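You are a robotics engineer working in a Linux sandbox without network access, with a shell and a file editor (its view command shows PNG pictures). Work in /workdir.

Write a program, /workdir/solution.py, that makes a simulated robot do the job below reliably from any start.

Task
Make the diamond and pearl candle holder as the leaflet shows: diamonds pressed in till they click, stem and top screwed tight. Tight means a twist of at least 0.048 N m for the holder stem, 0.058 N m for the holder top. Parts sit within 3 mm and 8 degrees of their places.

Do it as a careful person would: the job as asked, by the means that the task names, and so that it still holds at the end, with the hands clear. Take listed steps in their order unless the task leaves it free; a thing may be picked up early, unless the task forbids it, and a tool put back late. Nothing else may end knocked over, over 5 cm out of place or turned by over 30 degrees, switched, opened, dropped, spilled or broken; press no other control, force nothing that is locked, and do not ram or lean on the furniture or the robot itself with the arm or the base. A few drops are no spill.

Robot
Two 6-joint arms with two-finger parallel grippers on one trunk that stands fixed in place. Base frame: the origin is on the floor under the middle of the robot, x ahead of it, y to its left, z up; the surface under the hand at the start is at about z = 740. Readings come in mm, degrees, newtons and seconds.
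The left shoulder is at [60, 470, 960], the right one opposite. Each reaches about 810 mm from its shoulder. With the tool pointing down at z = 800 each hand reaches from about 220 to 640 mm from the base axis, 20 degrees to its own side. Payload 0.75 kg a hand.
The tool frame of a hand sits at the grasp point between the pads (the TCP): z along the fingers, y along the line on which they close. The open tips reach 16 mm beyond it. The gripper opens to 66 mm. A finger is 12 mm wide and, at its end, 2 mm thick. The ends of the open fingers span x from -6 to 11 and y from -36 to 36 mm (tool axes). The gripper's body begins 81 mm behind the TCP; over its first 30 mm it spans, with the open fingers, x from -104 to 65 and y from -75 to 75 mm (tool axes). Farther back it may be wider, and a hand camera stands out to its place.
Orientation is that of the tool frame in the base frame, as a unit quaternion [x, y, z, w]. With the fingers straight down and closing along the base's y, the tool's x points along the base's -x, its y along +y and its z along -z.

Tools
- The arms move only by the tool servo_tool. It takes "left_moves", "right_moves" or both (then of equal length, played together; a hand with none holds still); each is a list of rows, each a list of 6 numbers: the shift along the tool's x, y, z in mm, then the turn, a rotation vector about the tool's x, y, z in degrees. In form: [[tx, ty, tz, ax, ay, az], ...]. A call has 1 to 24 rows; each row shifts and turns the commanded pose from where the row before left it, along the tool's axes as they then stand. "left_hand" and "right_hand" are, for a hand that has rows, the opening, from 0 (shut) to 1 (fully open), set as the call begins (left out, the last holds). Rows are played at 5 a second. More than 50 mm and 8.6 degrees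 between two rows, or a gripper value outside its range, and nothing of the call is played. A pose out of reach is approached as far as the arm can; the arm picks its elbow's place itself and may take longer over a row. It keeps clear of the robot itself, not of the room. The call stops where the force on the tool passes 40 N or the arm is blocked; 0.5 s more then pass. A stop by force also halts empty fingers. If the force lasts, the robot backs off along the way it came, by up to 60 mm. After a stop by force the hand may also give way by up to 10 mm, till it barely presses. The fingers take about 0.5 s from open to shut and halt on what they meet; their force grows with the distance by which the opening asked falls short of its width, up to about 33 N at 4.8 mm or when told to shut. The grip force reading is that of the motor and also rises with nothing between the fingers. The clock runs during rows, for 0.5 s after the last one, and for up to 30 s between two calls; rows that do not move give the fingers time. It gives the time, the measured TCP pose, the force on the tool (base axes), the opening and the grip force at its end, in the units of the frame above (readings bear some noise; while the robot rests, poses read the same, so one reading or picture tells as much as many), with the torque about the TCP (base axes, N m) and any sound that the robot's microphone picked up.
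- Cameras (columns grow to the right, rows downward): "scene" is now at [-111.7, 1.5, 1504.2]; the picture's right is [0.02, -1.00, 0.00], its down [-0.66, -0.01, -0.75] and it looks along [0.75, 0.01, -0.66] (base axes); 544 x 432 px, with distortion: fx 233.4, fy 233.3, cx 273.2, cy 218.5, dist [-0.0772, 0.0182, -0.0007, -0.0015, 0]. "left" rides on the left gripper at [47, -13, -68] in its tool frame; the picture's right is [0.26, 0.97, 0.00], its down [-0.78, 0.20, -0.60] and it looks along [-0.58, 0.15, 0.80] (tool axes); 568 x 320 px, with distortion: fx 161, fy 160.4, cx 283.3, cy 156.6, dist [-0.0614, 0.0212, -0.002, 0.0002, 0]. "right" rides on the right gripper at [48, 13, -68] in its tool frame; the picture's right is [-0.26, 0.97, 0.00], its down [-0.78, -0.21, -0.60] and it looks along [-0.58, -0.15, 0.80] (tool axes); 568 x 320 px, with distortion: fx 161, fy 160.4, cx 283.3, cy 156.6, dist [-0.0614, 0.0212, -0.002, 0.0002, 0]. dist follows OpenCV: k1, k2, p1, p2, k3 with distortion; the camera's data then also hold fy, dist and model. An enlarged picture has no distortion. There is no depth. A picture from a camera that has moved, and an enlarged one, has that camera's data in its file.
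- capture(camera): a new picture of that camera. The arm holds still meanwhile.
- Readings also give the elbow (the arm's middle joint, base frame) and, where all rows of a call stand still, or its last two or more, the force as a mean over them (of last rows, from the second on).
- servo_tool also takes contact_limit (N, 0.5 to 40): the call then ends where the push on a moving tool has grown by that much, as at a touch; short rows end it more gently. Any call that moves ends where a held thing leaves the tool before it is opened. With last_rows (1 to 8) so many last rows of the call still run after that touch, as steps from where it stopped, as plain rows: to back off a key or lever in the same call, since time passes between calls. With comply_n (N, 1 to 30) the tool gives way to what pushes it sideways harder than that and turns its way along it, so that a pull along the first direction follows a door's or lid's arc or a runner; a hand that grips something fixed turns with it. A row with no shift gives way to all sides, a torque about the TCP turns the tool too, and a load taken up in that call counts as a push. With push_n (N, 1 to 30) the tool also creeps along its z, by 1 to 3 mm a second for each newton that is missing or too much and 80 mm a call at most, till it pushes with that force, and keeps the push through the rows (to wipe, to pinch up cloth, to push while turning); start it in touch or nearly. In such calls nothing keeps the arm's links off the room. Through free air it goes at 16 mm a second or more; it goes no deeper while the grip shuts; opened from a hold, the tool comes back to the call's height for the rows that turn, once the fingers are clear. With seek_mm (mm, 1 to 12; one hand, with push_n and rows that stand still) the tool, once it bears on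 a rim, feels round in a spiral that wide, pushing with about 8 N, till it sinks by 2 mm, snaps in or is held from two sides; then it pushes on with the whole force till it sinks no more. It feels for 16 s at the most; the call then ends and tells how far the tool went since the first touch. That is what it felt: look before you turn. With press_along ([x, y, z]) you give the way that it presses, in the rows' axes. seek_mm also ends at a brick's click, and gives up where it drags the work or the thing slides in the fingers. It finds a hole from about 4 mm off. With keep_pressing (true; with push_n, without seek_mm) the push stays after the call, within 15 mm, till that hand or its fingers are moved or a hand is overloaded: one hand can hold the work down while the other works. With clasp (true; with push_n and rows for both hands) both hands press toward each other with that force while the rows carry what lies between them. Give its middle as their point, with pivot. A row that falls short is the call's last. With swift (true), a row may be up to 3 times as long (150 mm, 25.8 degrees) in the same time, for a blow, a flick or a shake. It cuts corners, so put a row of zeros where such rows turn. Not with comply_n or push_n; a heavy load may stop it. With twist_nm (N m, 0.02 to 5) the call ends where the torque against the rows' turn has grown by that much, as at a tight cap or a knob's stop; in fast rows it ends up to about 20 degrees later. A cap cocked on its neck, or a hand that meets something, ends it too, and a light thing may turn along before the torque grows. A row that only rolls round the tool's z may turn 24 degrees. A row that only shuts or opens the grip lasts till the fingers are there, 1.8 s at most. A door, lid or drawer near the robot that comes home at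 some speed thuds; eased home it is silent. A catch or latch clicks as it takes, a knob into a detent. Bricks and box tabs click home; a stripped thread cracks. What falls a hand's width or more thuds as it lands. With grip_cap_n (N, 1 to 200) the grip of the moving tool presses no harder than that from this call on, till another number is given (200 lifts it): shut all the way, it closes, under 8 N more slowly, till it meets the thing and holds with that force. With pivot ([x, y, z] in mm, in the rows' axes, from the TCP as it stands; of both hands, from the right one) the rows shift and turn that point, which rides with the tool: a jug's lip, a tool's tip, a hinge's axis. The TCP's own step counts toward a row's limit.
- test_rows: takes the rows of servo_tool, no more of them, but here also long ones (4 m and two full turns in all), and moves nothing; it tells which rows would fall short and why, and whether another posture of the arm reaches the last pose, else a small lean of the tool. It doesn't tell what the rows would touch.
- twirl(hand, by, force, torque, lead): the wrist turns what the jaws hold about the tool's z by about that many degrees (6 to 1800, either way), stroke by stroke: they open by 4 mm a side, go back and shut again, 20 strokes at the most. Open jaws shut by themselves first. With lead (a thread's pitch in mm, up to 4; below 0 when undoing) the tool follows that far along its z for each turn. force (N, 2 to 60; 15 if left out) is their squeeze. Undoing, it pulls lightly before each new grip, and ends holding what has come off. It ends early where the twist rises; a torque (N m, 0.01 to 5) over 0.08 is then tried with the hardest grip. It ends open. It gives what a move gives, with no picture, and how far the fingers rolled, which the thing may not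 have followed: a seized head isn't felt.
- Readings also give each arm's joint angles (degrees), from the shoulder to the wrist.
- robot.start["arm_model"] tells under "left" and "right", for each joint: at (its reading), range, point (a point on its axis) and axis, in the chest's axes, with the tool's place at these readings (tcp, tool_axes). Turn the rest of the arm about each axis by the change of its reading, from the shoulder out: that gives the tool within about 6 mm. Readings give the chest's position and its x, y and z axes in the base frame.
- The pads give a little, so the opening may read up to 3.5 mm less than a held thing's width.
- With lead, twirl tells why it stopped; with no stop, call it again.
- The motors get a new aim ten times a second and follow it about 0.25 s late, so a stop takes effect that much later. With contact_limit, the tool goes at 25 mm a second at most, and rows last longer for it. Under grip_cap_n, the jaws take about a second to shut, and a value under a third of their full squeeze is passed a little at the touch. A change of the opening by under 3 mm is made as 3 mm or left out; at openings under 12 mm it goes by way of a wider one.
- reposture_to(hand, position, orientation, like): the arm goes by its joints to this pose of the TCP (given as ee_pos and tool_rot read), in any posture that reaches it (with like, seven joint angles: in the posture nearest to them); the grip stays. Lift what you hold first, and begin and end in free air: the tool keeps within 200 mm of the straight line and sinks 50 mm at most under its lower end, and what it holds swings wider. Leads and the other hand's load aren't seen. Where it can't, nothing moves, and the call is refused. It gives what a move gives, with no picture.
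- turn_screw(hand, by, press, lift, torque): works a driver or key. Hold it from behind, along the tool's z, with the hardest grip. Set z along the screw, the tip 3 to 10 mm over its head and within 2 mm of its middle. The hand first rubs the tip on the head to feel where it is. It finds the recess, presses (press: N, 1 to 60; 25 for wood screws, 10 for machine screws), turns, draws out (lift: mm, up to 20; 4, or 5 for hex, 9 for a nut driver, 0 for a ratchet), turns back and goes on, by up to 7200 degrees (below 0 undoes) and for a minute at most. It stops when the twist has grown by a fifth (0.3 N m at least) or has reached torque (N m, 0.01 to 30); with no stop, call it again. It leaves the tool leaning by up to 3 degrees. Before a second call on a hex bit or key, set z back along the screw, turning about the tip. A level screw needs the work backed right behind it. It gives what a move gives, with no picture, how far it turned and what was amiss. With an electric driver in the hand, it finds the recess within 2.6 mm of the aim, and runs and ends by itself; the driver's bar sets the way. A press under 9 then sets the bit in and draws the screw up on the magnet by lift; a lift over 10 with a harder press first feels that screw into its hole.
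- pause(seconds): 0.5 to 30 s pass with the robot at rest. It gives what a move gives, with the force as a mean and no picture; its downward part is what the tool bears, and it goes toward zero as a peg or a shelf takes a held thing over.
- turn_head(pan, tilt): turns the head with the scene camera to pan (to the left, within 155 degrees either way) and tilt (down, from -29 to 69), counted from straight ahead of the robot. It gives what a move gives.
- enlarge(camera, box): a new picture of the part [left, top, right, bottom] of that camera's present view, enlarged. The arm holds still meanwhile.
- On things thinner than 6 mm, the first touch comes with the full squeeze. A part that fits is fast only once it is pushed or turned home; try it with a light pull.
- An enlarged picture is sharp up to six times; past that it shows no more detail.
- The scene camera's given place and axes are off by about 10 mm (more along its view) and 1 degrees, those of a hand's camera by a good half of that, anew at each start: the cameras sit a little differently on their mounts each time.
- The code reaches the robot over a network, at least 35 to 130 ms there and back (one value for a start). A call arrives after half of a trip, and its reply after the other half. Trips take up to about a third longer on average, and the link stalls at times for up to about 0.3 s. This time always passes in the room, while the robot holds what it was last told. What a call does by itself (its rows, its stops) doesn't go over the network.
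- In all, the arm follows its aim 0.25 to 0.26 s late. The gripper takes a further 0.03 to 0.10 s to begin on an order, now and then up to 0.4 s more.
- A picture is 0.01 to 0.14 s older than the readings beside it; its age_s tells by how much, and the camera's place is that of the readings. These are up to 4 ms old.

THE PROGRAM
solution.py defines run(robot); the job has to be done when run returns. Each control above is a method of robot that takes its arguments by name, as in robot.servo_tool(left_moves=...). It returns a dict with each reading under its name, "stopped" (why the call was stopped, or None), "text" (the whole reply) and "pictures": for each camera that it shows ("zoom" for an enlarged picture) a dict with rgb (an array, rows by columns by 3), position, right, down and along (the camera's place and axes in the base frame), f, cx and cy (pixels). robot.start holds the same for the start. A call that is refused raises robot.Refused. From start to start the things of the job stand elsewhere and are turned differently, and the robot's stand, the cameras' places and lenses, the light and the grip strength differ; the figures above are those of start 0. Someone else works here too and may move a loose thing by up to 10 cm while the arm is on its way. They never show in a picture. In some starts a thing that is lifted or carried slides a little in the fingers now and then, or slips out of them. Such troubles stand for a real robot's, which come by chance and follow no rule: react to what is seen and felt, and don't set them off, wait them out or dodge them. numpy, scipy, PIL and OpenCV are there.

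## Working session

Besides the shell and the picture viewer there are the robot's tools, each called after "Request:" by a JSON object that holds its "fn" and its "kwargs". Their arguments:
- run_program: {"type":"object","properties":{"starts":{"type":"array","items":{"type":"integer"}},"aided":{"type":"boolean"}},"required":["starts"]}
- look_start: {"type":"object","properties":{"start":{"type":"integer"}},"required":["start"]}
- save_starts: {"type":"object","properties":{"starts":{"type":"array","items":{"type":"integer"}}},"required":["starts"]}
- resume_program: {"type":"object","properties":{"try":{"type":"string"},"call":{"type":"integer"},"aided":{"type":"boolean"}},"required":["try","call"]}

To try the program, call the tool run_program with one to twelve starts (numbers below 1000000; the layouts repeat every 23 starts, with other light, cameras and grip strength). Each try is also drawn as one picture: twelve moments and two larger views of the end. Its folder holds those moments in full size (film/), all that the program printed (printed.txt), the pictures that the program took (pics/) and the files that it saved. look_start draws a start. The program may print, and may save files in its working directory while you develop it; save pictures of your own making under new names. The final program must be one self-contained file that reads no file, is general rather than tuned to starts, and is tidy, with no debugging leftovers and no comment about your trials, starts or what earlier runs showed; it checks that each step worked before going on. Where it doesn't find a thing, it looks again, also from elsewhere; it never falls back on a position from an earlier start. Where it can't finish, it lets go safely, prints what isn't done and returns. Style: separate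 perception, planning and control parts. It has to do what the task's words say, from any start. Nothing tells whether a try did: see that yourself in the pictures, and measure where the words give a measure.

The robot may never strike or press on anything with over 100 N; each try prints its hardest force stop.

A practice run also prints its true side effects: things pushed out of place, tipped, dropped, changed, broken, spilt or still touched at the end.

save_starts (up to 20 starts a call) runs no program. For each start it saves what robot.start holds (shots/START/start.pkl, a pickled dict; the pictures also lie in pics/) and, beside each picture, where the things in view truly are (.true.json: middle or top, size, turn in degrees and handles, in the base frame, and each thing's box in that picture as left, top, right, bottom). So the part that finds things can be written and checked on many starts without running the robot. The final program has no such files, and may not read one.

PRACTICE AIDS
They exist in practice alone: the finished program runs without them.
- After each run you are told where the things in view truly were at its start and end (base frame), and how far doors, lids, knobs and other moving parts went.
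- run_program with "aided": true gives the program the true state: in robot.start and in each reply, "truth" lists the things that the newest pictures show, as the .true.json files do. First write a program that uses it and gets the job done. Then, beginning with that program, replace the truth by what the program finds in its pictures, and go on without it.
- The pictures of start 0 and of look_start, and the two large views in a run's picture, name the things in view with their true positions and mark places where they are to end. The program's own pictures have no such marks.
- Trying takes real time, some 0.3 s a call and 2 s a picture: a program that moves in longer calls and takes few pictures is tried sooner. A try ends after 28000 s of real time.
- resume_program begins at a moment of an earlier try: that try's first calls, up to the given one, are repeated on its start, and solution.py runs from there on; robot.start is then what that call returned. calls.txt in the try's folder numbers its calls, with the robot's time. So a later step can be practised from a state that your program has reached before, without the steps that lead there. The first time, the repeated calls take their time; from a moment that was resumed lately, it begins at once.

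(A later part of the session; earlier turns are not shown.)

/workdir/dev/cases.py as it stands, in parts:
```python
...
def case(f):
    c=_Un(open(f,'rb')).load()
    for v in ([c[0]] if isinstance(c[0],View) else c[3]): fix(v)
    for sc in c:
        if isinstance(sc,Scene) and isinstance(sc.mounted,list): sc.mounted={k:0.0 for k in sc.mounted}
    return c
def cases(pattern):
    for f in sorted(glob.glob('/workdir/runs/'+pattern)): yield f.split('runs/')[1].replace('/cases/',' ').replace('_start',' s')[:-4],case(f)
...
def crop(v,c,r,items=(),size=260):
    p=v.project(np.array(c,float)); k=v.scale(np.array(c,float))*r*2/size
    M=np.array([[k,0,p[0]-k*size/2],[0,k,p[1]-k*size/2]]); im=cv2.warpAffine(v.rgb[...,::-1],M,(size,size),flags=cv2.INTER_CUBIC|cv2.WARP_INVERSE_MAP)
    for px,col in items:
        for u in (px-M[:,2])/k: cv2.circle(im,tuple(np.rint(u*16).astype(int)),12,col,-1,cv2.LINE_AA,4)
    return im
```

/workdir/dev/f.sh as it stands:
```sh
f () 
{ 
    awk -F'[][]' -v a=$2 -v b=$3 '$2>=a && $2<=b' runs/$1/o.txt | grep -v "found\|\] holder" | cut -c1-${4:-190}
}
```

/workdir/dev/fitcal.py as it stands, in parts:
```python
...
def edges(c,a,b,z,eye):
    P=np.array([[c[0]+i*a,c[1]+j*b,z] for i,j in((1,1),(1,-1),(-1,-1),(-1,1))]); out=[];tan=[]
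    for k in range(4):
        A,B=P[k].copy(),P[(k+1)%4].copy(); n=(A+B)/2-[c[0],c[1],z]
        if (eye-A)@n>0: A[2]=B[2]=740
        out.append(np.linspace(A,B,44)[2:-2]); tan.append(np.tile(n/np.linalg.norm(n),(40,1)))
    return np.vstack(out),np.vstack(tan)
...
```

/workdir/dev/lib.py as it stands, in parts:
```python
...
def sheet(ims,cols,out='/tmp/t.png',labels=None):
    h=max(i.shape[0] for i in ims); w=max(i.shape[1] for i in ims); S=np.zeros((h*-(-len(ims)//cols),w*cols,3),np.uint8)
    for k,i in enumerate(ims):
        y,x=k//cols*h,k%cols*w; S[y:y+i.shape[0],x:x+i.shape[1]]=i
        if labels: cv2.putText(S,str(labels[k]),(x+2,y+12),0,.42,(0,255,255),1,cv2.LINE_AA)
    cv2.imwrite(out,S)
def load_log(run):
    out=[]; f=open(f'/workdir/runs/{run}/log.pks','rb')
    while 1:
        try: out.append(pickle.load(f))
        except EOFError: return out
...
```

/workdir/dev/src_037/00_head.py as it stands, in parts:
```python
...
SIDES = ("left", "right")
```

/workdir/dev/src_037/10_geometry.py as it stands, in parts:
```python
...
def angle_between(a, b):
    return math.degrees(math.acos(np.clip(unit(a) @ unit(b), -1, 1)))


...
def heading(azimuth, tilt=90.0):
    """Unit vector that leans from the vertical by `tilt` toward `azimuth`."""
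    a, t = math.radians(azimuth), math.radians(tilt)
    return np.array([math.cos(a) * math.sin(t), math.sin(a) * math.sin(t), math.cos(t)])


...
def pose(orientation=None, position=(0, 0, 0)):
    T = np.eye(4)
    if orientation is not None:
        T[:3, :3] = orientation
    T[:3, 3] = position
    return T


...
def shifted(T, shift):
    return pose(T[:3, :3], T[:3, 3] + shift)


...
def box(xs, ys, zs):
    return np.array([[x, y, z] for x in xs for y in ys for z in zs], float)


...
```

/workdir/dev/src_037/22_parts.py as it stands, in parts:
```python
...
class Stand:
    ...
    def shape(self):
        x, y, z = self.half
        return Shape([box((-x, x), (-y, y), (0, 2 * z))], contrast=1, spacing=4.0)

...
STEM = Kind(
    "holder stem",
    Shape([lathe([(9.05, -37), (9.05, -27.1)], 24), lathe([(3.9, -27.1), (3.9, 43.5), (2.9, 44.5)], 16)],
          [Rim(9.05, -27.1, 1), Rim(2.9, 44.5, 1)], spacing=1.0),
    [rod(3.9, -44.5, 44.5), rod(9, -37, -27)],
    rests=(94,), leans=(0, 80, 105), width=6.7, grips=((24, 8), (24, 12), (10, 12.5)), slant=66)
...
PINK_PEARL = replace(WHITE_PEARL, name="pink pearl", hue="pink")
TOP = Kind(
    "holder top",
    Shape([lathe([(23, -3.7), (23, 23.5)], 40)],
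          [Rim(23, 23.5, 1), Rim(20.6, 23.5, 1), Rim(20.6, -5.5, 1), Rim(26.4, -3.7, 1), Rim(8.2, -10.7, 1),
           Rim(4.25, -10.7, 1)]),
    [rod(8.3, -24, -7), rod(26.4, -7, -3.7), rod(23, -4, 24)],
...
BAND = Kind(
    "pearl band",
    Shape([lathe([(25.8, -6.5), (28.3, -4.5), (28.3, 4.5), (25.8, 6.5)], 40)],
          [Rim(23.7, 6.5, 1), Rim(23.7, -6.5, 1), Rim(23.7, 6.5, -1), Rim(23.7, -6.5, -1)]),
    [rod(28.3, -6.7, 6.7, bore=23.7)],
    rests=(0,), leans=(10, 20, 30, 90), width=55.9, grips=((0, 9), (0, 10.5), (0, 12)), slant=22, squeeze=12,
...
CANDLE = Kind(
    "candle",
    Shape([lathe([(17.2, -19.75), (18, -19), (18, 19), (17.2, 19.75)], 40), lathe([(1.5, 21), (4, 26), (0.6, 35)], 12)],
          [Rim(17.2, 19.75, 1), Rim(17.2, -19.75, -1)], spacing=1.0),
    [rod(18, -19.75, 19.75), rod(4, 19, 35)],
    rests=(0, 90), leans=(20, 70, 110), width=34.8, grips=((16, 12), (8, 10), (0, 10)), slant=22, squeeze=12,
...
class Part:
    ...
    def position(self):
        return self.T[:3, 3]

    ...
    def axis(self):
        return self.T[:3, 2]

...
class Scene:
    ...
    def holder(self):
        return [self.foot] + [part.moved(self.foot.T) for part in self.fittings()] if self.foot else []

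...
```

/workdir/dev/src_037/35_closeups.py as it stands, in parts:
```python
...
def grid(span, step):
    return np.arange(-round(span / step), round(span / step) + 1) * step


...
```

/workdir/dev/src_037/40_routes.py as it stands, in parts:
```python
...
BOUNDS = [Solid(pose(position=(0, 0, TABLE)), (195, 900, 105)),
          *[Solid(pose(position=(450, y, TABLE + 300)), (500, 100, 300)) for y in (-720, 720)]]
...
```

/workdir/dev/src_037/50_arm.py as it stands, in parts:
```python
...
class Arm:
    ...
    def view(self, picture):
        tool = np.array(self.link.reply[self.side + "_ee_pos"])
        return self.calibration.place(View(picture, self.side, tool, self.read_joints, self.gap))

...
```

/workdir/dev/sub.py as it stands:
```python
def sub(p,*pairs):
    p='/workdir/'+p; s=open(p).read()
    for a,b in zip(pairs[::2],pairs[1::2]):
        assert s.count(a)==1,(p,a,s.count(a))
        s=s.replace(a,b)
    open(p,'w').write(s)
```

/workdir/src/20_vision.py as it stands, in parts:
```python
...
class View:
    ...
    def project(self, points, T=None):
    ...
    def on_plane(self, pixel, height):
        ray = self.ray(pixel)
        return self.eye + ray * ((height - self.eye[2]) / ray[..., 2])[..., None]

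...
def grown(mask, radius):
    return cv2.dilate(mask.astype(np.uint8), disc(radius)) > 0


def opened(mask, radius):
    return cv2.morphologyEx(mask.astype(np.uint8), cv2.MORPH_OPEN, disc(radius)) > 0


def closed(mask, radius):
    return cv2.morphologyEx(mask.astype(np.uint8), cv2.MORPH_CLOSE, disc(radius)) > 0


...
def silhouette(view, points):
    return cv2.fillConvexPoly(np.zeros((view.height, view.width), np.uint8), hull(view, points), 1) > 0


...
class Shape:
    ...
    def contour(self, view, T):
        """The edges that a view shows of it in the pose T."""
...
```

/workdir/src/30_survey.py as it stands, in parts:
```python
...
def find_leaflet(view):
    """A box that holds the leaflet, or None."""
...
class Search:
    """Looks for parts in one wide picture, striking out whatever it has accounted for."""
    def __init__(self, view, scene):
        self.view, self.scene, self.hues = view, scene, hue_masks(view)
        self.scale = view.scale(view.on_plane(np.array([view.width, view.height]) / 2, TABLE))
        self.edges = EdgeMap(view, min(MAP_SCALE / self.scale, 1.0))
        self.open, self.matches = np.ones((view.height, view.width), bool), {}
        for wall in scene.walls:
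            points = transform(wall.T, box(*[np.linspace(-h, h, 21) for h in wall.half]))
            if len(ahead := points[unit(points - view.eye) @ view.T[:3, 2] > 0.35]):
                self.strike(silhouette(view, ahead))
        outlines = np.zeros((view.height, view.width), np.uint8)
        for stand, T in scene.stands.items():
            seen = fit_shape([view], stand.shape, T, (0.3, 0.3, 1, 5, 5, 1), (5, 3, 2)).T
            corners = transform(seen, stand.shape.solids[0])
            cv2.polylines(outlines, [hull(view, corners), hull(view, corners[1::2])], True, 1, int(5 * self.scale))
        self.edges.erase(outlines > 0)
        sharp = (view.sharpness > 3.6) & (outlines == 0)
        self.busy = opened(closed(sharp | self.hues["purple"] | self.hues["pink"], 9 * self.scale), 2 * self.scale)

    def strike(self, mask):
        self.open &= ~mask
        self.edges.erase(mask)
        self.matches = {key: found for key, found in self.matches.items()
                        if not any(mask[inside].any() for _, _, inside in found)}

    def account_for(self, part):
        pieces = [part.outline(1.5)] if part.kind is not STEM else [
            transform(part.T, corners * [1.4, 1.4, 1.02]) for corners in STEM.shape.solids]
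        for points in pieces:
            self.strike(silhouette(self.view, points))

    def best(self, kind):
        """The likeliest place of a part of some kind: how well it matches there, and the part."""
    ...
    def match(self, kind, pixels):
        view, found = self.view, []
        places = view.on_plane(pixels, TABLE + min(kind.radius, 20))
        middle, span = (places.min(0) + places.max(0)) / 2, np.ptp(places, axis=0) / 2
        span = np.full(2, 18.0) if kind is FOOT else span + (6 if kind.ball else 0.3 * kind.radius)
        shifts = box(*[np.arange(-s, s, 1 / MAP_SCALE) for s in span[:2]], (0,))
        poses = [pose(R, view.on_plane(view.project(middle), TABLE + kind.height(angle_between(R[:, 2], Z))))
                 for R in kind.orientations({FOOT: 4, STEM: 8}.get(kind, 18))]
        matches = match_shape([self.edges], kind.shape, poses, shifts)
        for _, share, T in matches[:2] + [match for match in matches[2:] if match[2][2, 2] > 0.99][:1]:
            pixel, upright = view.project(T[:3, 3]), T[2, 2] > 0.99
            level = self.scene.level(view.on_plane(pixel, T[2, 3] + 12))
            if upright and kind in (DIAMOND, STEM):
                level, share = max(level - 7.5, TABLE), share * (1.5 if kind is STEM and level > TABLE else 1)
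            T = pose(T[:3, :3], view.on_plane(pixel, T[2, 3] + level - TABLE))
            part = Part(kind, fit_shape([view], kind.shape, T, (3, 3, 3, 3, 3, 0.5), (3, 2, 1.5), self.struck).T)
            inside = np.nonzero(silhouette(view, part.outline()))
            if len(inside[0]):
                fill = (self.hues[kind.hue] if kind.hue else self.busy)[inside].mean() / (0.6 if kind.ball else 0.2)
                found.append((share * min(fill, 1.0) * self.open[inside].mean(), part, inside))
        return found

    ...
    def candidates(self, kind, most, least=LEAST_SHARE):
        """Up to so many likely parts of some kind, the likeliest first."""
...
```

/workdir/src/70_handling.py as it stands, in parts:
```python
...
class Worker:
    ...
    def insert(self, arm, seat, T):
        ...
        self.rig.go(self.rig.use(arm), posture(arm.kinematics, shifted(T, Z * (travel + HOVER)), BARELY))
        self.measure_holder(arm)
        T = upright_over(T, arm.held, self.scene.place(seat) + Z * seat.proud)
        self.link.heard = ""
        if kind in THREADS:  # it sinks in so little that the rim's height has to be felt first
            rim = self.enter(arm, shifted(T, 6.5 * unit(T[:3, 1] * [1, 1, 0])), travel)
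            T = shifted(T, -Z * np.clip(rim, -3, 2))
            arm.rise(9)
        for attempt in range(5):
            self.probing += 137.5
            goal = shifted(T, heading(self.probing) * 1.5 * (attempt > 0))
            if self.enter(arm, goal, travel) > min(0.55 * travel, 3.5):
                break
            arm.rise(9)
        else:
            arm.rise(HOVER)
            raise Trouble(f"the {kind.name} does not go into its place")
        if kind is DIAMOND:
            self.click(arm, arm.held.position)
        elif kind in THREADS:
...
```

```bash
cd /workdir; . dev/f.sh; n=$(grep -h "TROUBLE" runs/037_start13/o.txt | head -1 | sed 's/\[\([0-9]*\)\].*/\1/'); f 037_start13 $((n-75)) $((n+45)) 150; echo; f 037_start17 68 100 150 | head -24
```

```text
 [418.06  -4.8  739.92]
[387] === STEP 7 holder stem t 713 cpu 120 wall 660
[402] inspect holder stem sup 0.80 n 615 at [583.9 219.9 793.2] tilt 0 moved [-1.5 -2.5  1.3] 1 deg err [ 8.9 -0.1  0.2] truetilt 0
[402] grasp plan_grasp left 19.3 [ 8.  8.  7. -0. 32. 21.]
[405]   confirm sup 0.75 n 307 at [584.5 219.7 792.7] tilt 0 moved [ 0.6 -0.2 -0.5] 0 deg err [ 9.5 -0.3 -0.3] truetilt 0
[407]   reach reaching for the holder stem [ 1.02 -0.52 -0.91] None
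[408]   shut 6.7
[411]   held sup 0.67 n 206 at [486.3  40.9 817.2] tilt 2 moved [-1.5  0.9  2.6] 2 deg err [12.3 -2.1 -3.8] truetilt 1
[413]   holder sup 0.45 n 564 at [353.2 -19.7 738.2] tilt 1 moved [-0.8 -2.4 -1.8] 1 deg err [10.2 -2.5 -1.8] truetilt 0 yawerr 0
[420]   over miss [-0.3  1.3 -1.8] F [-1.6, 4.2, 2.6] gap 6.7 
[421]   in miss [ 1.  -0.6 -2.5] F [1.3, -2.1, 8.0] gap 6.7 
[423]   over miss [-0.6  0.5 -0.9] F [8.1, -13.3, -3.7] gap 6.7 
[424]   in miss [-0.5  1.  -0.5] F [-2.2, 4.6, 9.0] gap 6.7 
[432]   over miss [2.1 0.4 0. ] F [-0.2, -0.9, 3.1] gap 6.7 
[433]   in miss [ 2.3 -1.4 -0.9] F [-1.0, 1.9, 7.7] gap 6.7 
[441]   over miss [-0.9 -0.2 -1.1] F [0.2, 0.3, 3.6] gap 6.7 
[442]   in miss [-0.  -2.1 -0.8] F [-1.0, 2.1, 9.3] gap 6.7 
[450]   over miss [-0.2  1.2 -1.4] F [-0.6, -0.6, 2.7] gap 6.7 
[451]   in miss [ 1.  -1.1 -1. ] F [-4.5, 7.2, 4.6] gap 6.7 
[457]   over miss [ 0.3 -0.7  1.1] F [0.8, -0.5, 2.8] gap 6.7 
[458]   in miss [ 1.2 -1.  -1. ] F [0.6, -1.3, 8.5] gap 6.7 
[460] TROUBLE the holder stem does not go into its place 
[474]   held sup 0.61 n 213 at [490.2  59.  818.5] tilt 3 moved [ 2.4 -0.5 -0.6] 3 deg err [11.2 -2.  -3.5] truetilt 3
[476]   holder sup 0.48 n 547 at [353.3 -18.6 738. ] tilt 0 moved [-0.9 -1.1 -2. ] 0 deg err [10.3 -0.5 -2. ] truetilt 0 yawerr 0
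[482]   over miss [-0.3  0.1 -2. ] F [-2.9, 3.9, 1.3] gap 6.7 
[483]   in miss [ 0.9 -1.3 -2.8] F [0.5, -1.5, 8.6] gap 6.7 
[485]   over miss [-0.5  0.4 -1.9] F [8.6, -13.4, -3.8] gap 6.7 
[486]   in miss [ 0.  -1.  -3.9] F [-1.6, 1.6, 4.3] gap 6.7 
[487]   down miss [ 0.4 -1.5 -0.5] F [-2.0, 2.0, 8.0] gap 6.7 
[493]   holder sup 0.48 n 899 at [353.4 -18.2 738.1] tilt 0 moved [0.1 0.3 0.1] 0 deg err [10.4 -1.2 -1.9] truetilt 0 yawerr 0
[494]   sits sup 0.41 n 309 at [353.2 -19.  796.1] tilt 1 moved [-0.1 -0.6 -0. ] 0 deg err [10.2 -2.  -1.9] truetilt 0
[496]   holder sup 0.44 n 889 at [353.9 -19.4 736.2] tilt 0 moved [ 0.5 -1.2 -1.9] 1 deg err [10.8 -2.3 -3.8] truetilt 0 yawerr 0
[497]   sits sup 0.49 n 309 at [353.3 -18.7 795.2] tilt 0 moved [-0.2  0.4  0.9] 1 deg err [10.3 -1.7 -2.8] truetilt 0
[499]   holder sup 0.67 n 846 at [353.7 -18.4 737.3] tilt 0 moved [-0.2  1.   1. ] 1 deg err [10.7 -1.4 -2.7] truetilt 0 yawerr 0
[501]   reach reaching for the holder stem [ 0.14 -0.48  0.16] None
[502]   shut 6.7

[68] residuals [2.0, 2.2, 5.9, 2.4, 2.6, 2.2, 2.4, 5.6, 2.0, 4.1, 1.7, 0.7, 4.0, 1.1, 1.7, 1.9, 1.9, 1.7, 0.7, 1.0, 1.8]
[68] === STEP 1 diamond t 160 cpu 9 wall 100
[80]   holder sup 0.09 n 534 at [458.7 -14.  743. ] tilt 0 moved [14.3 13.7  3. ] 0 deg err [-30.3 -68.    3. ] truetilt 0 yawerr 29
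[82]   holder aside [-20.   0.  30.] sup 0.04 n 534 at [450.3 -39.9 743.3] tilt 0 moved [  5.9 -12.2   3.3] 0 deg err [-40.7 -97.9   3.3] truetilt 0 y
[83] TROUBLE the holder is no longer where it was 
[97]   holder sup 0.61 n 648 at [488.5  50.9 740.2] tilt 0 moved [-0.6 -2.2  0.2] 0 deg err [-2.5 -7.2  0.2] truetilt 0 yawerr -1
[97] tow left 2.356635090226236 [[481.57  48.54 740.18]
[99]   holder sup 0.76 n 486 at [487.7  50.9 740. ] tilt 1 moved [-0.8  0.  -0.2] 0 deg err [-3.3 -7.2  0. ] truetilt 0 yawerr -1
```

```bash
cd /workdir; cat > /tmp/s.py <<'EOF'
exec(open('/workdir/dev/cases.py').read())
ims=[];lab=[]
for run,n,c in [('037_start14','0159',(574,270,793)),('037_start17','0164',(587,217,793)),('037_start17','0203',(587,217,793))]:
    v,sc,tr=case(f'/workdir/runs/{run}/cases/{n}_map.pkl'); sc.walls=[*BOUNDS,find_leaflet(v)]; s=Search(v,sc)
    for p in sc.holder(): s.account_for(p)
    for k in (CANDLE, PINK_PEARL, BAND, TOP): list(s.candidates(k,1))
    s.best(STEM); items=[]
    for (k,_),f in s.matches.items():
        if k is STEM:
            for sh,p,_ in f:
                if math.dist(p.position[:2],c[:2])<90: print(run,n,round(sh,2),p.position,angle_between(p.axis,Z)); items.append((STEM.shape.contour(v,p.T).pixels,(0,255,0) if p.axis[2]>.9 else (0,0,255)))
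    a=crop(v,c,90,items,size=400); rgb=v.rgb; v.rgb=(np.dstack([s.busy*120,s.open*60,np.clip(s.edges.maps.max(0)[:v.height,:v.width]*255,0,255)])).astype(np.uint8); b=crop(v,c,90,size=400); v.rgb=rgb
    ims.append(np.vstack([a,b]))
sheet(ims,3,'/tmp/t.png')
EOF
python3 /tmp/s.py
```

```text
037_start14 0159 0.32 [597.02 284.91 761.99] 95.37839424845197
037_start14 0159 0.31 [592.07 282.89 770.23] 105.94910503385108
037_start14 0159 0.24 [572.39 267.1  792.01] 1.973521857349966
037_start14 0159 0.19 [557.19 183.37 747.11] 94.74474409913064
037_start14 0159 0.03 [533.43 200.69 770.25] 79.66160268988016
037_start17 0164 0.25 [651.61 229.71 755.34] 80.43032720075895
037_start17 0164 0.2 [650.06 229.23 747.12] 95.9351651209345
037_start17 0164 0.24 [586.31 207.43 791.96] 1.6654272773499341
037_start17 0164 0.08 [561.54 203.95 762.11] 94.32877071937168
037_start17 0164 0.08 [562.36 209.46 762.12] 91.16798086347137
037_start17 0164 0.1 [530.69 209.19 792.04] 2.892282348407648
037_start17 0203 0.13 [666.75 233.95 755.27] 81.15851237802791
037_start17 0203 0.03 [635.85 217.32 784.51] 1.2831271439868484
037_start17 0203 0.56 [587.2  211.66 791.89] 0.11808757908460787
037_start17 0203 0.26 [651.43 229.58 755.33] 80.72961148325523
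037_start17 0203 0.06 [563.11 204.3  762.1 ] 91.54418630243741
037_start17 0203 0.06 [562.31 209.6  762.1 ] 91.27921548194493
037_start17 0203 0.07 [529.52 207.78 792.05] 0.8392984561822635
```

View /tmp/t.png

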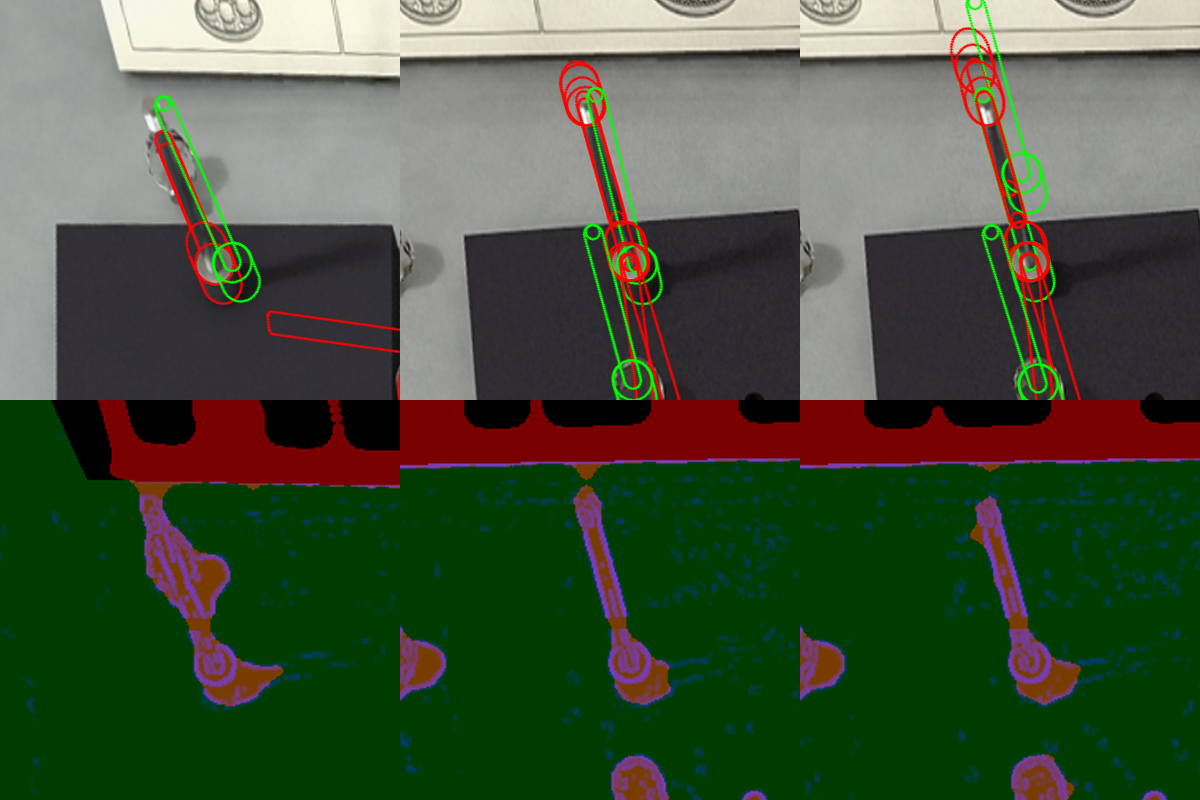

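```bash
cd /workdir; cat > /tmp/s.py <<'EOF'
exec(open('/workdir/dev/cases.py').read())
_ms=match_shape
def match_shape(e,shape,poses,shifts):
    r=_ms(e,shape,poses,shifts)
    if shape is STEM.shape:
        u=[m for m in r if m[2][2,2]>.99][0]; p=[T for T in poses if T[2,2]>.99][0]
        print('  start',p[:3,3],'span',shifts.max(0),'best',u[1],u[2][:3,3])
    return r
for run,n,c in [('037_start14','0159',(574,270,793)),('037_start17','0164',(587,217,793)),('037_start17','0203',(587,217,793))]:
    v,sc,tr=case(f'/workdir/runs/{run}/cases/{n}_map.pkl'); sc.walls=[*BOUNDS,find_leaflet(v)]; s=Search(v,sc); print(run,n)
    for p in sc.holder(): s.account_for(p)
    for k in (CANDLE, PINK_PEARL, BAND, TOP): list(s.candidates(k,1))
    s.best(STEM)
    for z in (784.5,792):
      r=_ms([s.edges],STEM.shape,[pose(position=v.on_plane(v.project(np.array(c,float)),z))],box(grid(10,.8),grid(10,.8),(0,)))[0]; print(z,r[1],r[2][:3,3])
EOF
python3 /tmp/s.py | grep -v "start \[[34]\|\[ [0-9]*\.[0-9]* -"
```

```text
037_start14 0159
  start [585.82 106.05 784.5 ] span [ 70.6  223.65   0.  ] best 0.15869432264758696 [579.61 270.51 784.5 ]
  start [289.93  -1.1  784.5 ] span [44.67 71.01  0.  ] best 0.01747053417958874 [312.2   36.31 784.5 ]
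  start [594.09 146.66 784.5 ] span [39.33 36.87  0.  ] best 0.05763664245605469 [631.82 161.93 784.5 ]
784.5 0.32498291604388563 [579.28 278.21 784.5 ]
792 0.3371433859086113 [572.6 275.2 792. ]
037_start17 0164
  start [606.19 144.87 784.5 ] span [ 77.54 225.15   0.  ] best 0.16134553724719633 [594.93 210.02 784.5 ]
  start [569.67 313.53 784.5 ] span [37.68 41.78  0.  ] best 0.020670472234008398 [605.75 329.71 784.5 ]
  start [557.25  45.11 784.5 ] span [38.09 35.62  0.  ] best 0.010112113124687955 [594.53  51.93 784.5 ]
  start [507.55 201.34 784.5 ] span [34.8  31.09  0.  ] best 0.06676739511765852 [537.55 211.63 784.5 ]
784.5 0.3782099077778478 [594.1  213.08 784.5 ]
792 0.376999270531439 [585.62 211.69 792.  ]
037_start17 0203
  start [658.14 147.51 784.5 ] span [ 23.28 226.4    0.  ] best 0.039315202159266316 [635.83 216.31 784.5 ]
  start [595.65 208.12 784.5 ] span [66.05 43.42  0.  ] best 0.37479700888356854 [594.5  213.14 784.5 ]
  start [569.67 309.76 784.5 ] span [37.68 36.85  0.  ] best 0.0294899679840186 [604.95 329.02 784.5 ]
  start [557.25  45.86 784.5 ] span [38.09 34.78  0.  ] best 0.00852138436492233 [593.73  51.84 784.5 ]
  start [506.8  198.33 784.5 ] span [36.44 34.37  0.  ] best 0.04776531477066481 [537.64 210.3  784.5 ]
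784.5 0.3690796144547001 [594.1  213.08 784.5 ]
792 0.3565064707110005 [586.42 211.69 792.  ]
```

```bash
cd /workdir; cat > /tmp/e.py <<'EOF'
exec(open('dev/sub.py').read())
sub('src/30_survey.py','''                self.strike(silhouette(view, ahead))
''','''                self.strike(grown(silhouette(view, ahead), 3 * self.scale))
''','''        sharp = (view.sharpness > 3.6) & (outlines == 0)
        self.busy = opened(closed(sharp | self.hues["purple"] | self.hues["pink"], 9 * self.scale), 2 * self.scale)
''','''        marked = (view.sharpness > 3.6) & (outlines == 0) | self.hues["purple"] | self.hues["pink"]
        self.busy = opened(closed(marked & self.open, 9 * self.scale), 2 * self.scale)
''','''        matches = match_shape([self.edges], kind.shape, poses, shifts)
        for _, share, T in matches[:2] + [match for match in matches[2:] if match[2][2, 2] > 0.99][:1]:
''','''        poses = [T for _, _, T in match_shape([self.edges], kind.shape, poses, shifts)]
        poses = poses[:2] + [T for T in poses[2:] if T[2, 2] > 0.99][:1]
        for _, share, T in match_shape([self.edges], kind.shape, poses, box(grid(8, 0.8), grid(8, 0.8), (0,))):
''')
sub('src/70_handling.py','''        for attempt in range(5):
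            self.probing += 137.5
            goal = shifted(T, heading(self.probing) * 1.5 * (attempt > 0))
''','''        for aside in (0, 1.4, 1.6, 1.8, 2.0, 2.2, 2.4):
            self.probing += 137.5
            goal = shifted(T, heading(self.probing) * aside)
''')
EOF
python3 /tmp/e.py; (python3 dev/t39.py '037_start1[2-9]' 'int(n.split()[2][:4])<530' > /tmp/o1.txt & python3 dev/t39.py '036_start*' 'int(n.split()[2][:4])<900 and int(n.split()[2][:4])%3==0' > /tmp/o2.txt; wait); cut -c1-200 /tmp/o1.txt /tmp/o2.txt | grep -v "s15.*575\|MISS diamond .6[38][37].0.* t90$"
```

```text
[(('holder stem', True), 51), (('holder top', True), 55), (('large diamond', False), 12), (('large diamond', True), 106), (('large pink pearl', True), 55), (('large white pearl', True), 110), (('pearl
036 s7 0288_map MISS diamond [438.0, 306.0, 750.0] t90 | FALSE diamond [ 593. -188.  763.] 0.11
036 s9 0150_map FALSE diamond [510. 165. 771.] 0.24
[(('holder stem', True), 18), (('holder top', True), 31), (('large diamond', False), 1), (('large diamond', True), 48), (('large pink pearl', True), 26), (('large white pearl', True), 51), (('pearl ba
```

```bash
cd /workdir; cat > dev/ev.py <<'EOF'
# sounds, stops and largest forces of runs
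exec(open('/workdir/dev/lib.py').read())
import collections
for run in sorted(glob.glob('/workdir/runs/'+sys.argv[1])):
    L=load_log(run.split('/')[-1]); c=collections.Counter(); fm=(0,0); odd=[]
    for i,(n,kw,r) in enumerate(L):
        if not isinstance(r,dict): odd.append((i,'REFUSED',r[:60])); continue
        h=r.get('heard')
        if h:
            c[str(h)]+=1
            if 'snap' not in str(h): odd.append((i,h))
        if r.get('stopped'):
            if 'torque' in r['stopped']: c['torque']+=1
            else: odd.append((i,r['stopped'][:90]))
        for s in SIDES:
            if s+'_force' in r: fm=max(fm,(round(float(np.linalg.norm(r[s+'_force']))),i))
    print(run[-11:],dict(c),'maxF',fm,odd[:6])
EOF
python3 dev/ev.py '03[67]_start*'
```

```text
036_start10 {'snap': 6, 'torque': 4} maxF (30, 285) []
036_start11 {'snap': 6, 'torque': 2} maxF (26, 270) [(688, 'stopped in row 18 (right hand): the arm was blocked (hand on something outside); the comma'), (829, 'stopped in row 18 (right hand): the arm was blocked (hand on something outside); the comma'), (970, 'stopped in row 18 (right hand): the arm was blocked (hand on something outside); the comma'), (1111, 'stopped in row 18 (right hand): the arm was blocked (hand on something outside); the comma'), (1252, 'stopped in row 18 (right hand): the arm was blocked (hand on something outside); the comma'), (1393, 'stopped in row 18 (right hand): the arm was blocked (hand on something outside); the comma')]
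/036_start4 {'snap': 6, 'torque': 4} maxF (26, 394) []
/036_start5 {'snap': 6, 'torque': 2} maxF (25, 164) []
/036_start6 {'snap': 6, 'torque': 5} maxF (26, 368) []
/036_start7 {'snap': 6, 'torque': 1} maxF (28, 515) []
/036_start8 {'snap': 6, 'torque': 3} maxF (30, 328) []
/036_start9 {'snap': 6, 'torque': 1} maxF (24, 428) []
037_start12 {'snap': 6, 'torque': 4} maxF (31, 273) []
037_start13 {'snap': 6, 'torque': 4} maxF (30, 200) []
037_start14 {'snap': 6, 'torque': 3} maxF (31, 357) []
037_start15 {'snap': 6, 'torque': 3} maxF (30, 323) []
037_start16 {'snap': 6, 'torque': 4} maxF (28, 136) []
037_start17 {'snap': 6} maxF (31, 189) []
037_start18 {'snap': 6, 'torque': 4} maxF (30, 120) []
037_start19 {'snap': 6, 'torque': 3} maxF (29, 222) []
```

```bash
cd /workdir; for r in 037_start12 037_start13 037_start15 037_start18 037_start19 037_start14 037_start16; do echo $r; grep -h "  stroke" runs/$r/o.txt | sed -e 's/\[[-0-9. ]*\] F .*\] Mz/Mz/; s/stopped in row.*amoun/STOP/; s/foot \[[-0-9., ]*\] yaw/f/; s/stem \[[-0-9., ]*, \([0-9]*\).0\] yaw/s\1/; s/top \[[-0-9., ]*, \([0-9]*\).0\] yaw/t\1/; s/ t0//g; s/gap [0-9.]*//; s/stroke //' | awk '{$1=""; printf "%s |", $0}'; echo; done
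```

```text
037_start12
 310 2.72 Mz -0.01 f -163 s797 90 | 310 1.65 Mz 0.02 f -163 s796 143 | 309 0.58 Mz 0.04 f -163 s795 -165 | 154 0.04 Mz -0.05 STOPt f -163 s794 47 | 32 -0.07 Mz -0.03 STOPt f -163 s794 47 | 19 -0.13 Mz 0.15 f -163 s794 46 | 310 2.62 Mz 0.04 f -163 t857 162 | 309 1.55 Mz 0.03 f -163 t856 -149 | 310 0.48 Mz 0.01 f -163 t855 -98 | 174 -0.13 Mz -0.06 STOP f -164 t854 89 | 27 -0.22 Mz -0.05 STOP f -164 t854 62 | 5 -0.24 Mz 0.18 f -164 t854 57 |
037_start13
 309 2.73 Mz 0.06 f 76 s797 -172 | 309 1.65 Mz 0.05 f 75 s796 -119 | 309 0.58 Mz 0.07 f 75 s795 -66 | 170 -0.01 Mz -0.09 STOPt f 76 s794 147 | 15 -0.06 Mz -0.06 STOPt f 76 s794 146 | 20 -0.13 Mz 0.08 f 76 s794 143 | 310 2.63 Mz 0.03 f 75 s794 144 t857 -154 | 310 1.55 Mz 0.04 f 75 s794 144 t856 -105 | 310 0.48 Mz 0.0 f 75 s794 144 t855 -55 | 105 0.11 Mz -0.05 STOP f 76 s794 136 t854 -161 | 7 0.09 Mz -0.05 STOPt f 76 s794 136 t854 -168 | 5 0.07 Mz 0.21 f 76 s794 136 t854 -173 |
037_start15
 309 2.73 Mz -0.01 f -83 s797 20 | 309 1.65 Mz 0.05 f -83 s796 73 | 309 0.58 Mz -0.02 f -83 s795 126 | 155 0.04 Mz -0.12 STOPt f -83 s794 -20 | 44 -0.11 Mz 0.13 f -83 s794 -24 | 19 -0.18 Mz 0.17 f -83 s794 -32 | 309 2.63 Mz 0.07 f -83 s794 -32 t857 148 | 309 1.55 Mz 0.02 f -83 s794 -32 t856 -160 | 310 0.48 Mz 0.02 f -87 s794 -32 t855 -106 | 136 0.00 Mz -0.01 STOP f -86 s794 -32 t854 118 | 7 -0.02 Mz -0.03 STOPt f -86 s794 -32 t854 111 | 5 -0.04 Mz 0.11 f -86 s794 -33 t854 106 |
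037_start18
 309 2.73 Mz -0.01 f -100 s797 27 | 309 1.65 Mz 0.01 f -100 s796 78 | 309 0.58 Mz 0.03 f -100 s795 130 | 150 0.06 Mz -0.07 STOPt f -99 s794 -12 | 42 -0.09 Mz -0.02 STOPt f -99 s794 -13 | 19 -0.15 Mz 0.1 f -99 s794 -21 | 310 2.63 Mz 0.01 f -99 s794 -22 t857 -13 | 310 1.55 Mz -0.02 f -99 s794 -22 t856 39 | 310 0.48 Mz 0.02 f -99 s794 -22 t855 91 | 140 -0.01 Mz -0.03 STOP f -98 s794 -22 t854 -49 | 6 -0.03 Mz -0.05 STOPt f -98 s794 -22 t854 -55 | 5 -0.05 Mz 0.15 f -98 s794 -23 t854 -60 |
037_start19
 310 2.73 Mz -0.01 f -31 s797 -50 | 309 1.65 Mz -0.03 f -31 s796 3 | 309 0.58 Mz 0.06 f -31 s795 56 | 309 -0.49 Mz 0.12 f -31 s794 -97 | 24 -0.58 Mz -0.09 STOPt f -31 s794 -97 | 44 -0.73 Mz 0.1 f -31 s794 -97 | 19 -0.80 Mz 0.11 f -31 s794 -101 | 310 2.62 Mz -0.02 f -31 s794 -101 t857 22 | 310 1.55 Mz 0.02 f -33 s794 -102 t856 75 | 310 0.47 Mz 0.01 f -33 s794 -102 t855 127 | 108 0.10 Mz 0.0 STOP f -32 s794 -101 t854 19 | 4 0.08 Mz 0.02 STOPt f -32 s794 -102 t854 15 | 5 0.07 Mz 0.18 f -32 s794 -102 t854 10 |
037_start14
 309 2.73 Mz -0.04 f -80 s797 57 | 309 1.65 Mz -0.03 f -80 s796 109 | 309 0.58 Mz -0.04 f -80 s795 161 | 309 -0.49 Mz 0.07 f -80 s794 10 | 107 -0.87 Mz -0.09 STOPt f -79 s794 10 | 45 -1.02 Mz 0.03 f -80 s794 11 | 19 -1.09 Mz 0.07 f -80 s794 10 | 309 2.63 Mz 0.04 f -79 s794 10 t857 -142 | 309 1.55 Mz 0.08 f -79 s794 10 t856 -91 | 310 0.48 Mz -0.02 f -79 s794 10 t855 -40 | 122 0.05 Mz -0.03 STOP f -78 s794 9 t854 -163 | 30 -0.05 Mz -0.03 STOP f -78 s794 2 t854 169 | 5 -0.07 Mz 0.1 f -78 s794 2 t854 164 |
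037_start16
 309 2.73 Mz 0.05 f 59 s797 -150 | 309 1.65 Mz 0.04 f 59 s796 -98 | 310 0.58 Mz 0.04 f 59 s795 -47 | 146 0.07 Mz -0.1 STOPt f 59 s794 173 | 37 -0.06 Mz -0.07 STOPt f 60 s794 171 | 19 -0.13 Mz 0.12 f 60 s794 165 | 310 2.62 Mz 0.02 f 60 s794 165 t857 -10 | 310 1.55 Mz -0.01 f 60 s794 165 t856 39 | 310 0.47 Mz 0.02 f 60 s794 165 t855 89 | 114 0.08 Mz -0.06 STOP f 60 s794 165 t854 -25 | 14 0.03 Mz 0.01 STOPt f 60 s794 160 t854 -39 | 5 0.01 Mz 0.1 f 60 s794 160 t854 -44 |
```

```bash
cd /workdir; python3 - <<'EOF'
import re,glob,numpy as np
for f in sorted(glob.glob('runs/03[567]_start*/o.txt')):
    out=[]
    for l in open(f):
        m=re.match(r'\[(\d+)\]   held sup ([\d.]+) n (\d+).*moved \[(.*?)\] (\d+) deg',l)
        if m:
            d=np.linalg.norm(list(map(float,m[4].split())))
            if d>3.5 or int(m[5])>10 or float(m[2])<.42: out.append('%s: %.1fmm %sdeg s%s'%(m[1],d,m[5],m[2]))
    print(f[5:-6],out)
EOF
```

```text
035_start0 ['743: 0.1mm 102deg s0.77']
035_start1 []
035_start2 ['443: 3.8mm 0deg s0.86']
035_start3 []
036_start10 ['155: 1.5mm 12deg s0.70']
036_start11 []
036_start4 []
036_start5 []
036_start6 []
036_start7 []
036_start8 []
036_start9 []
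037_start12 []
037_start13 []
037_start14 ['306: 1.0mm 12deg s0.70']
037_start15 ['291: 6.0mm 8deg s0.57']
037_start16 []
037_start17 []
037_start18 ['266: 3.5mm 10deg s0.75']
037_start19 []
```

```bash
cd /workdir; ls; wc -l src/*; cat dev/build.sh; ls dev
```

```text
__pycache__
dev
pics
runs
shots
solution.py
src
start0
    16 src/00_head.py
   224 src/10_geometry.py
    55 src/15_hand.py
   400 src/20_vision.py
   251 src/22_parts.py
   170 src/25_calibration.py
   182 src/30_survey.py
   142 src/35_closeups.py
   141 src/40_routes.py
   329 src/45_grasps.py
   204 src/50_arm.py
   204 src/60_rig.py
   285 src/70_handling.py
   144 src/90_job.py
  2747 total
#!/bin/bash
# dev build: dev/build.sh [RUN/stepNN.pkl]
cd /workdir; { cat src/*.py dev/devlib.py dev/devrun.py; echo "RESUME='$1'"; [ -n "$2" ] && cat $2; } > solution.py; python3 -m py_compile solution.py; python3 -m pyflakes solution.py 2>/dev/null | grep -v "redefinition\|imported but"
build.sh
cal.py
cam.py
cases.py
data.py
devlib.py
devrun.py
e1.py
e10.py
e11.py
e12.py
e13.py
e14.py
e15.py
e16.py
e17.py
e18.py
e19.py
e2.py
e20.py
e21.py
e22.py
e23.py
e24.py
e25.py
e3.py
e4.py
e5.py
e6.py
e7.py
e8.py
e9.py
ev.py
ex.py
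f.sh
fit2.py
fit3.py
fit4.py
fit5.py
fitcal.py
jlog.py
kin.py
lib.py
mk.sh
plot.py
servo.py
src_029
src_034
src_036
src_037
sub.py
t1.py
t10.py
t11.py
t12.py
t13.py
t14.py
t15.py
t16.py
t17.py
t18.py
t19.py
t2.py
t20.py
t21.py
t22.py
t23.py
t25.py
t26.py
t27.py
t28.py
t29.py
t3.py
t30.py
t31.py
t32.py
t33.py
t34.py
t35.py
t36.py
t37.py
t38.py
t39.py
t4.py
t5.py
t6.py
t7.py
t8.py
t9.py
tile.py
track.py
x36.py
xb.sh
xlib.py
yb.sh
```

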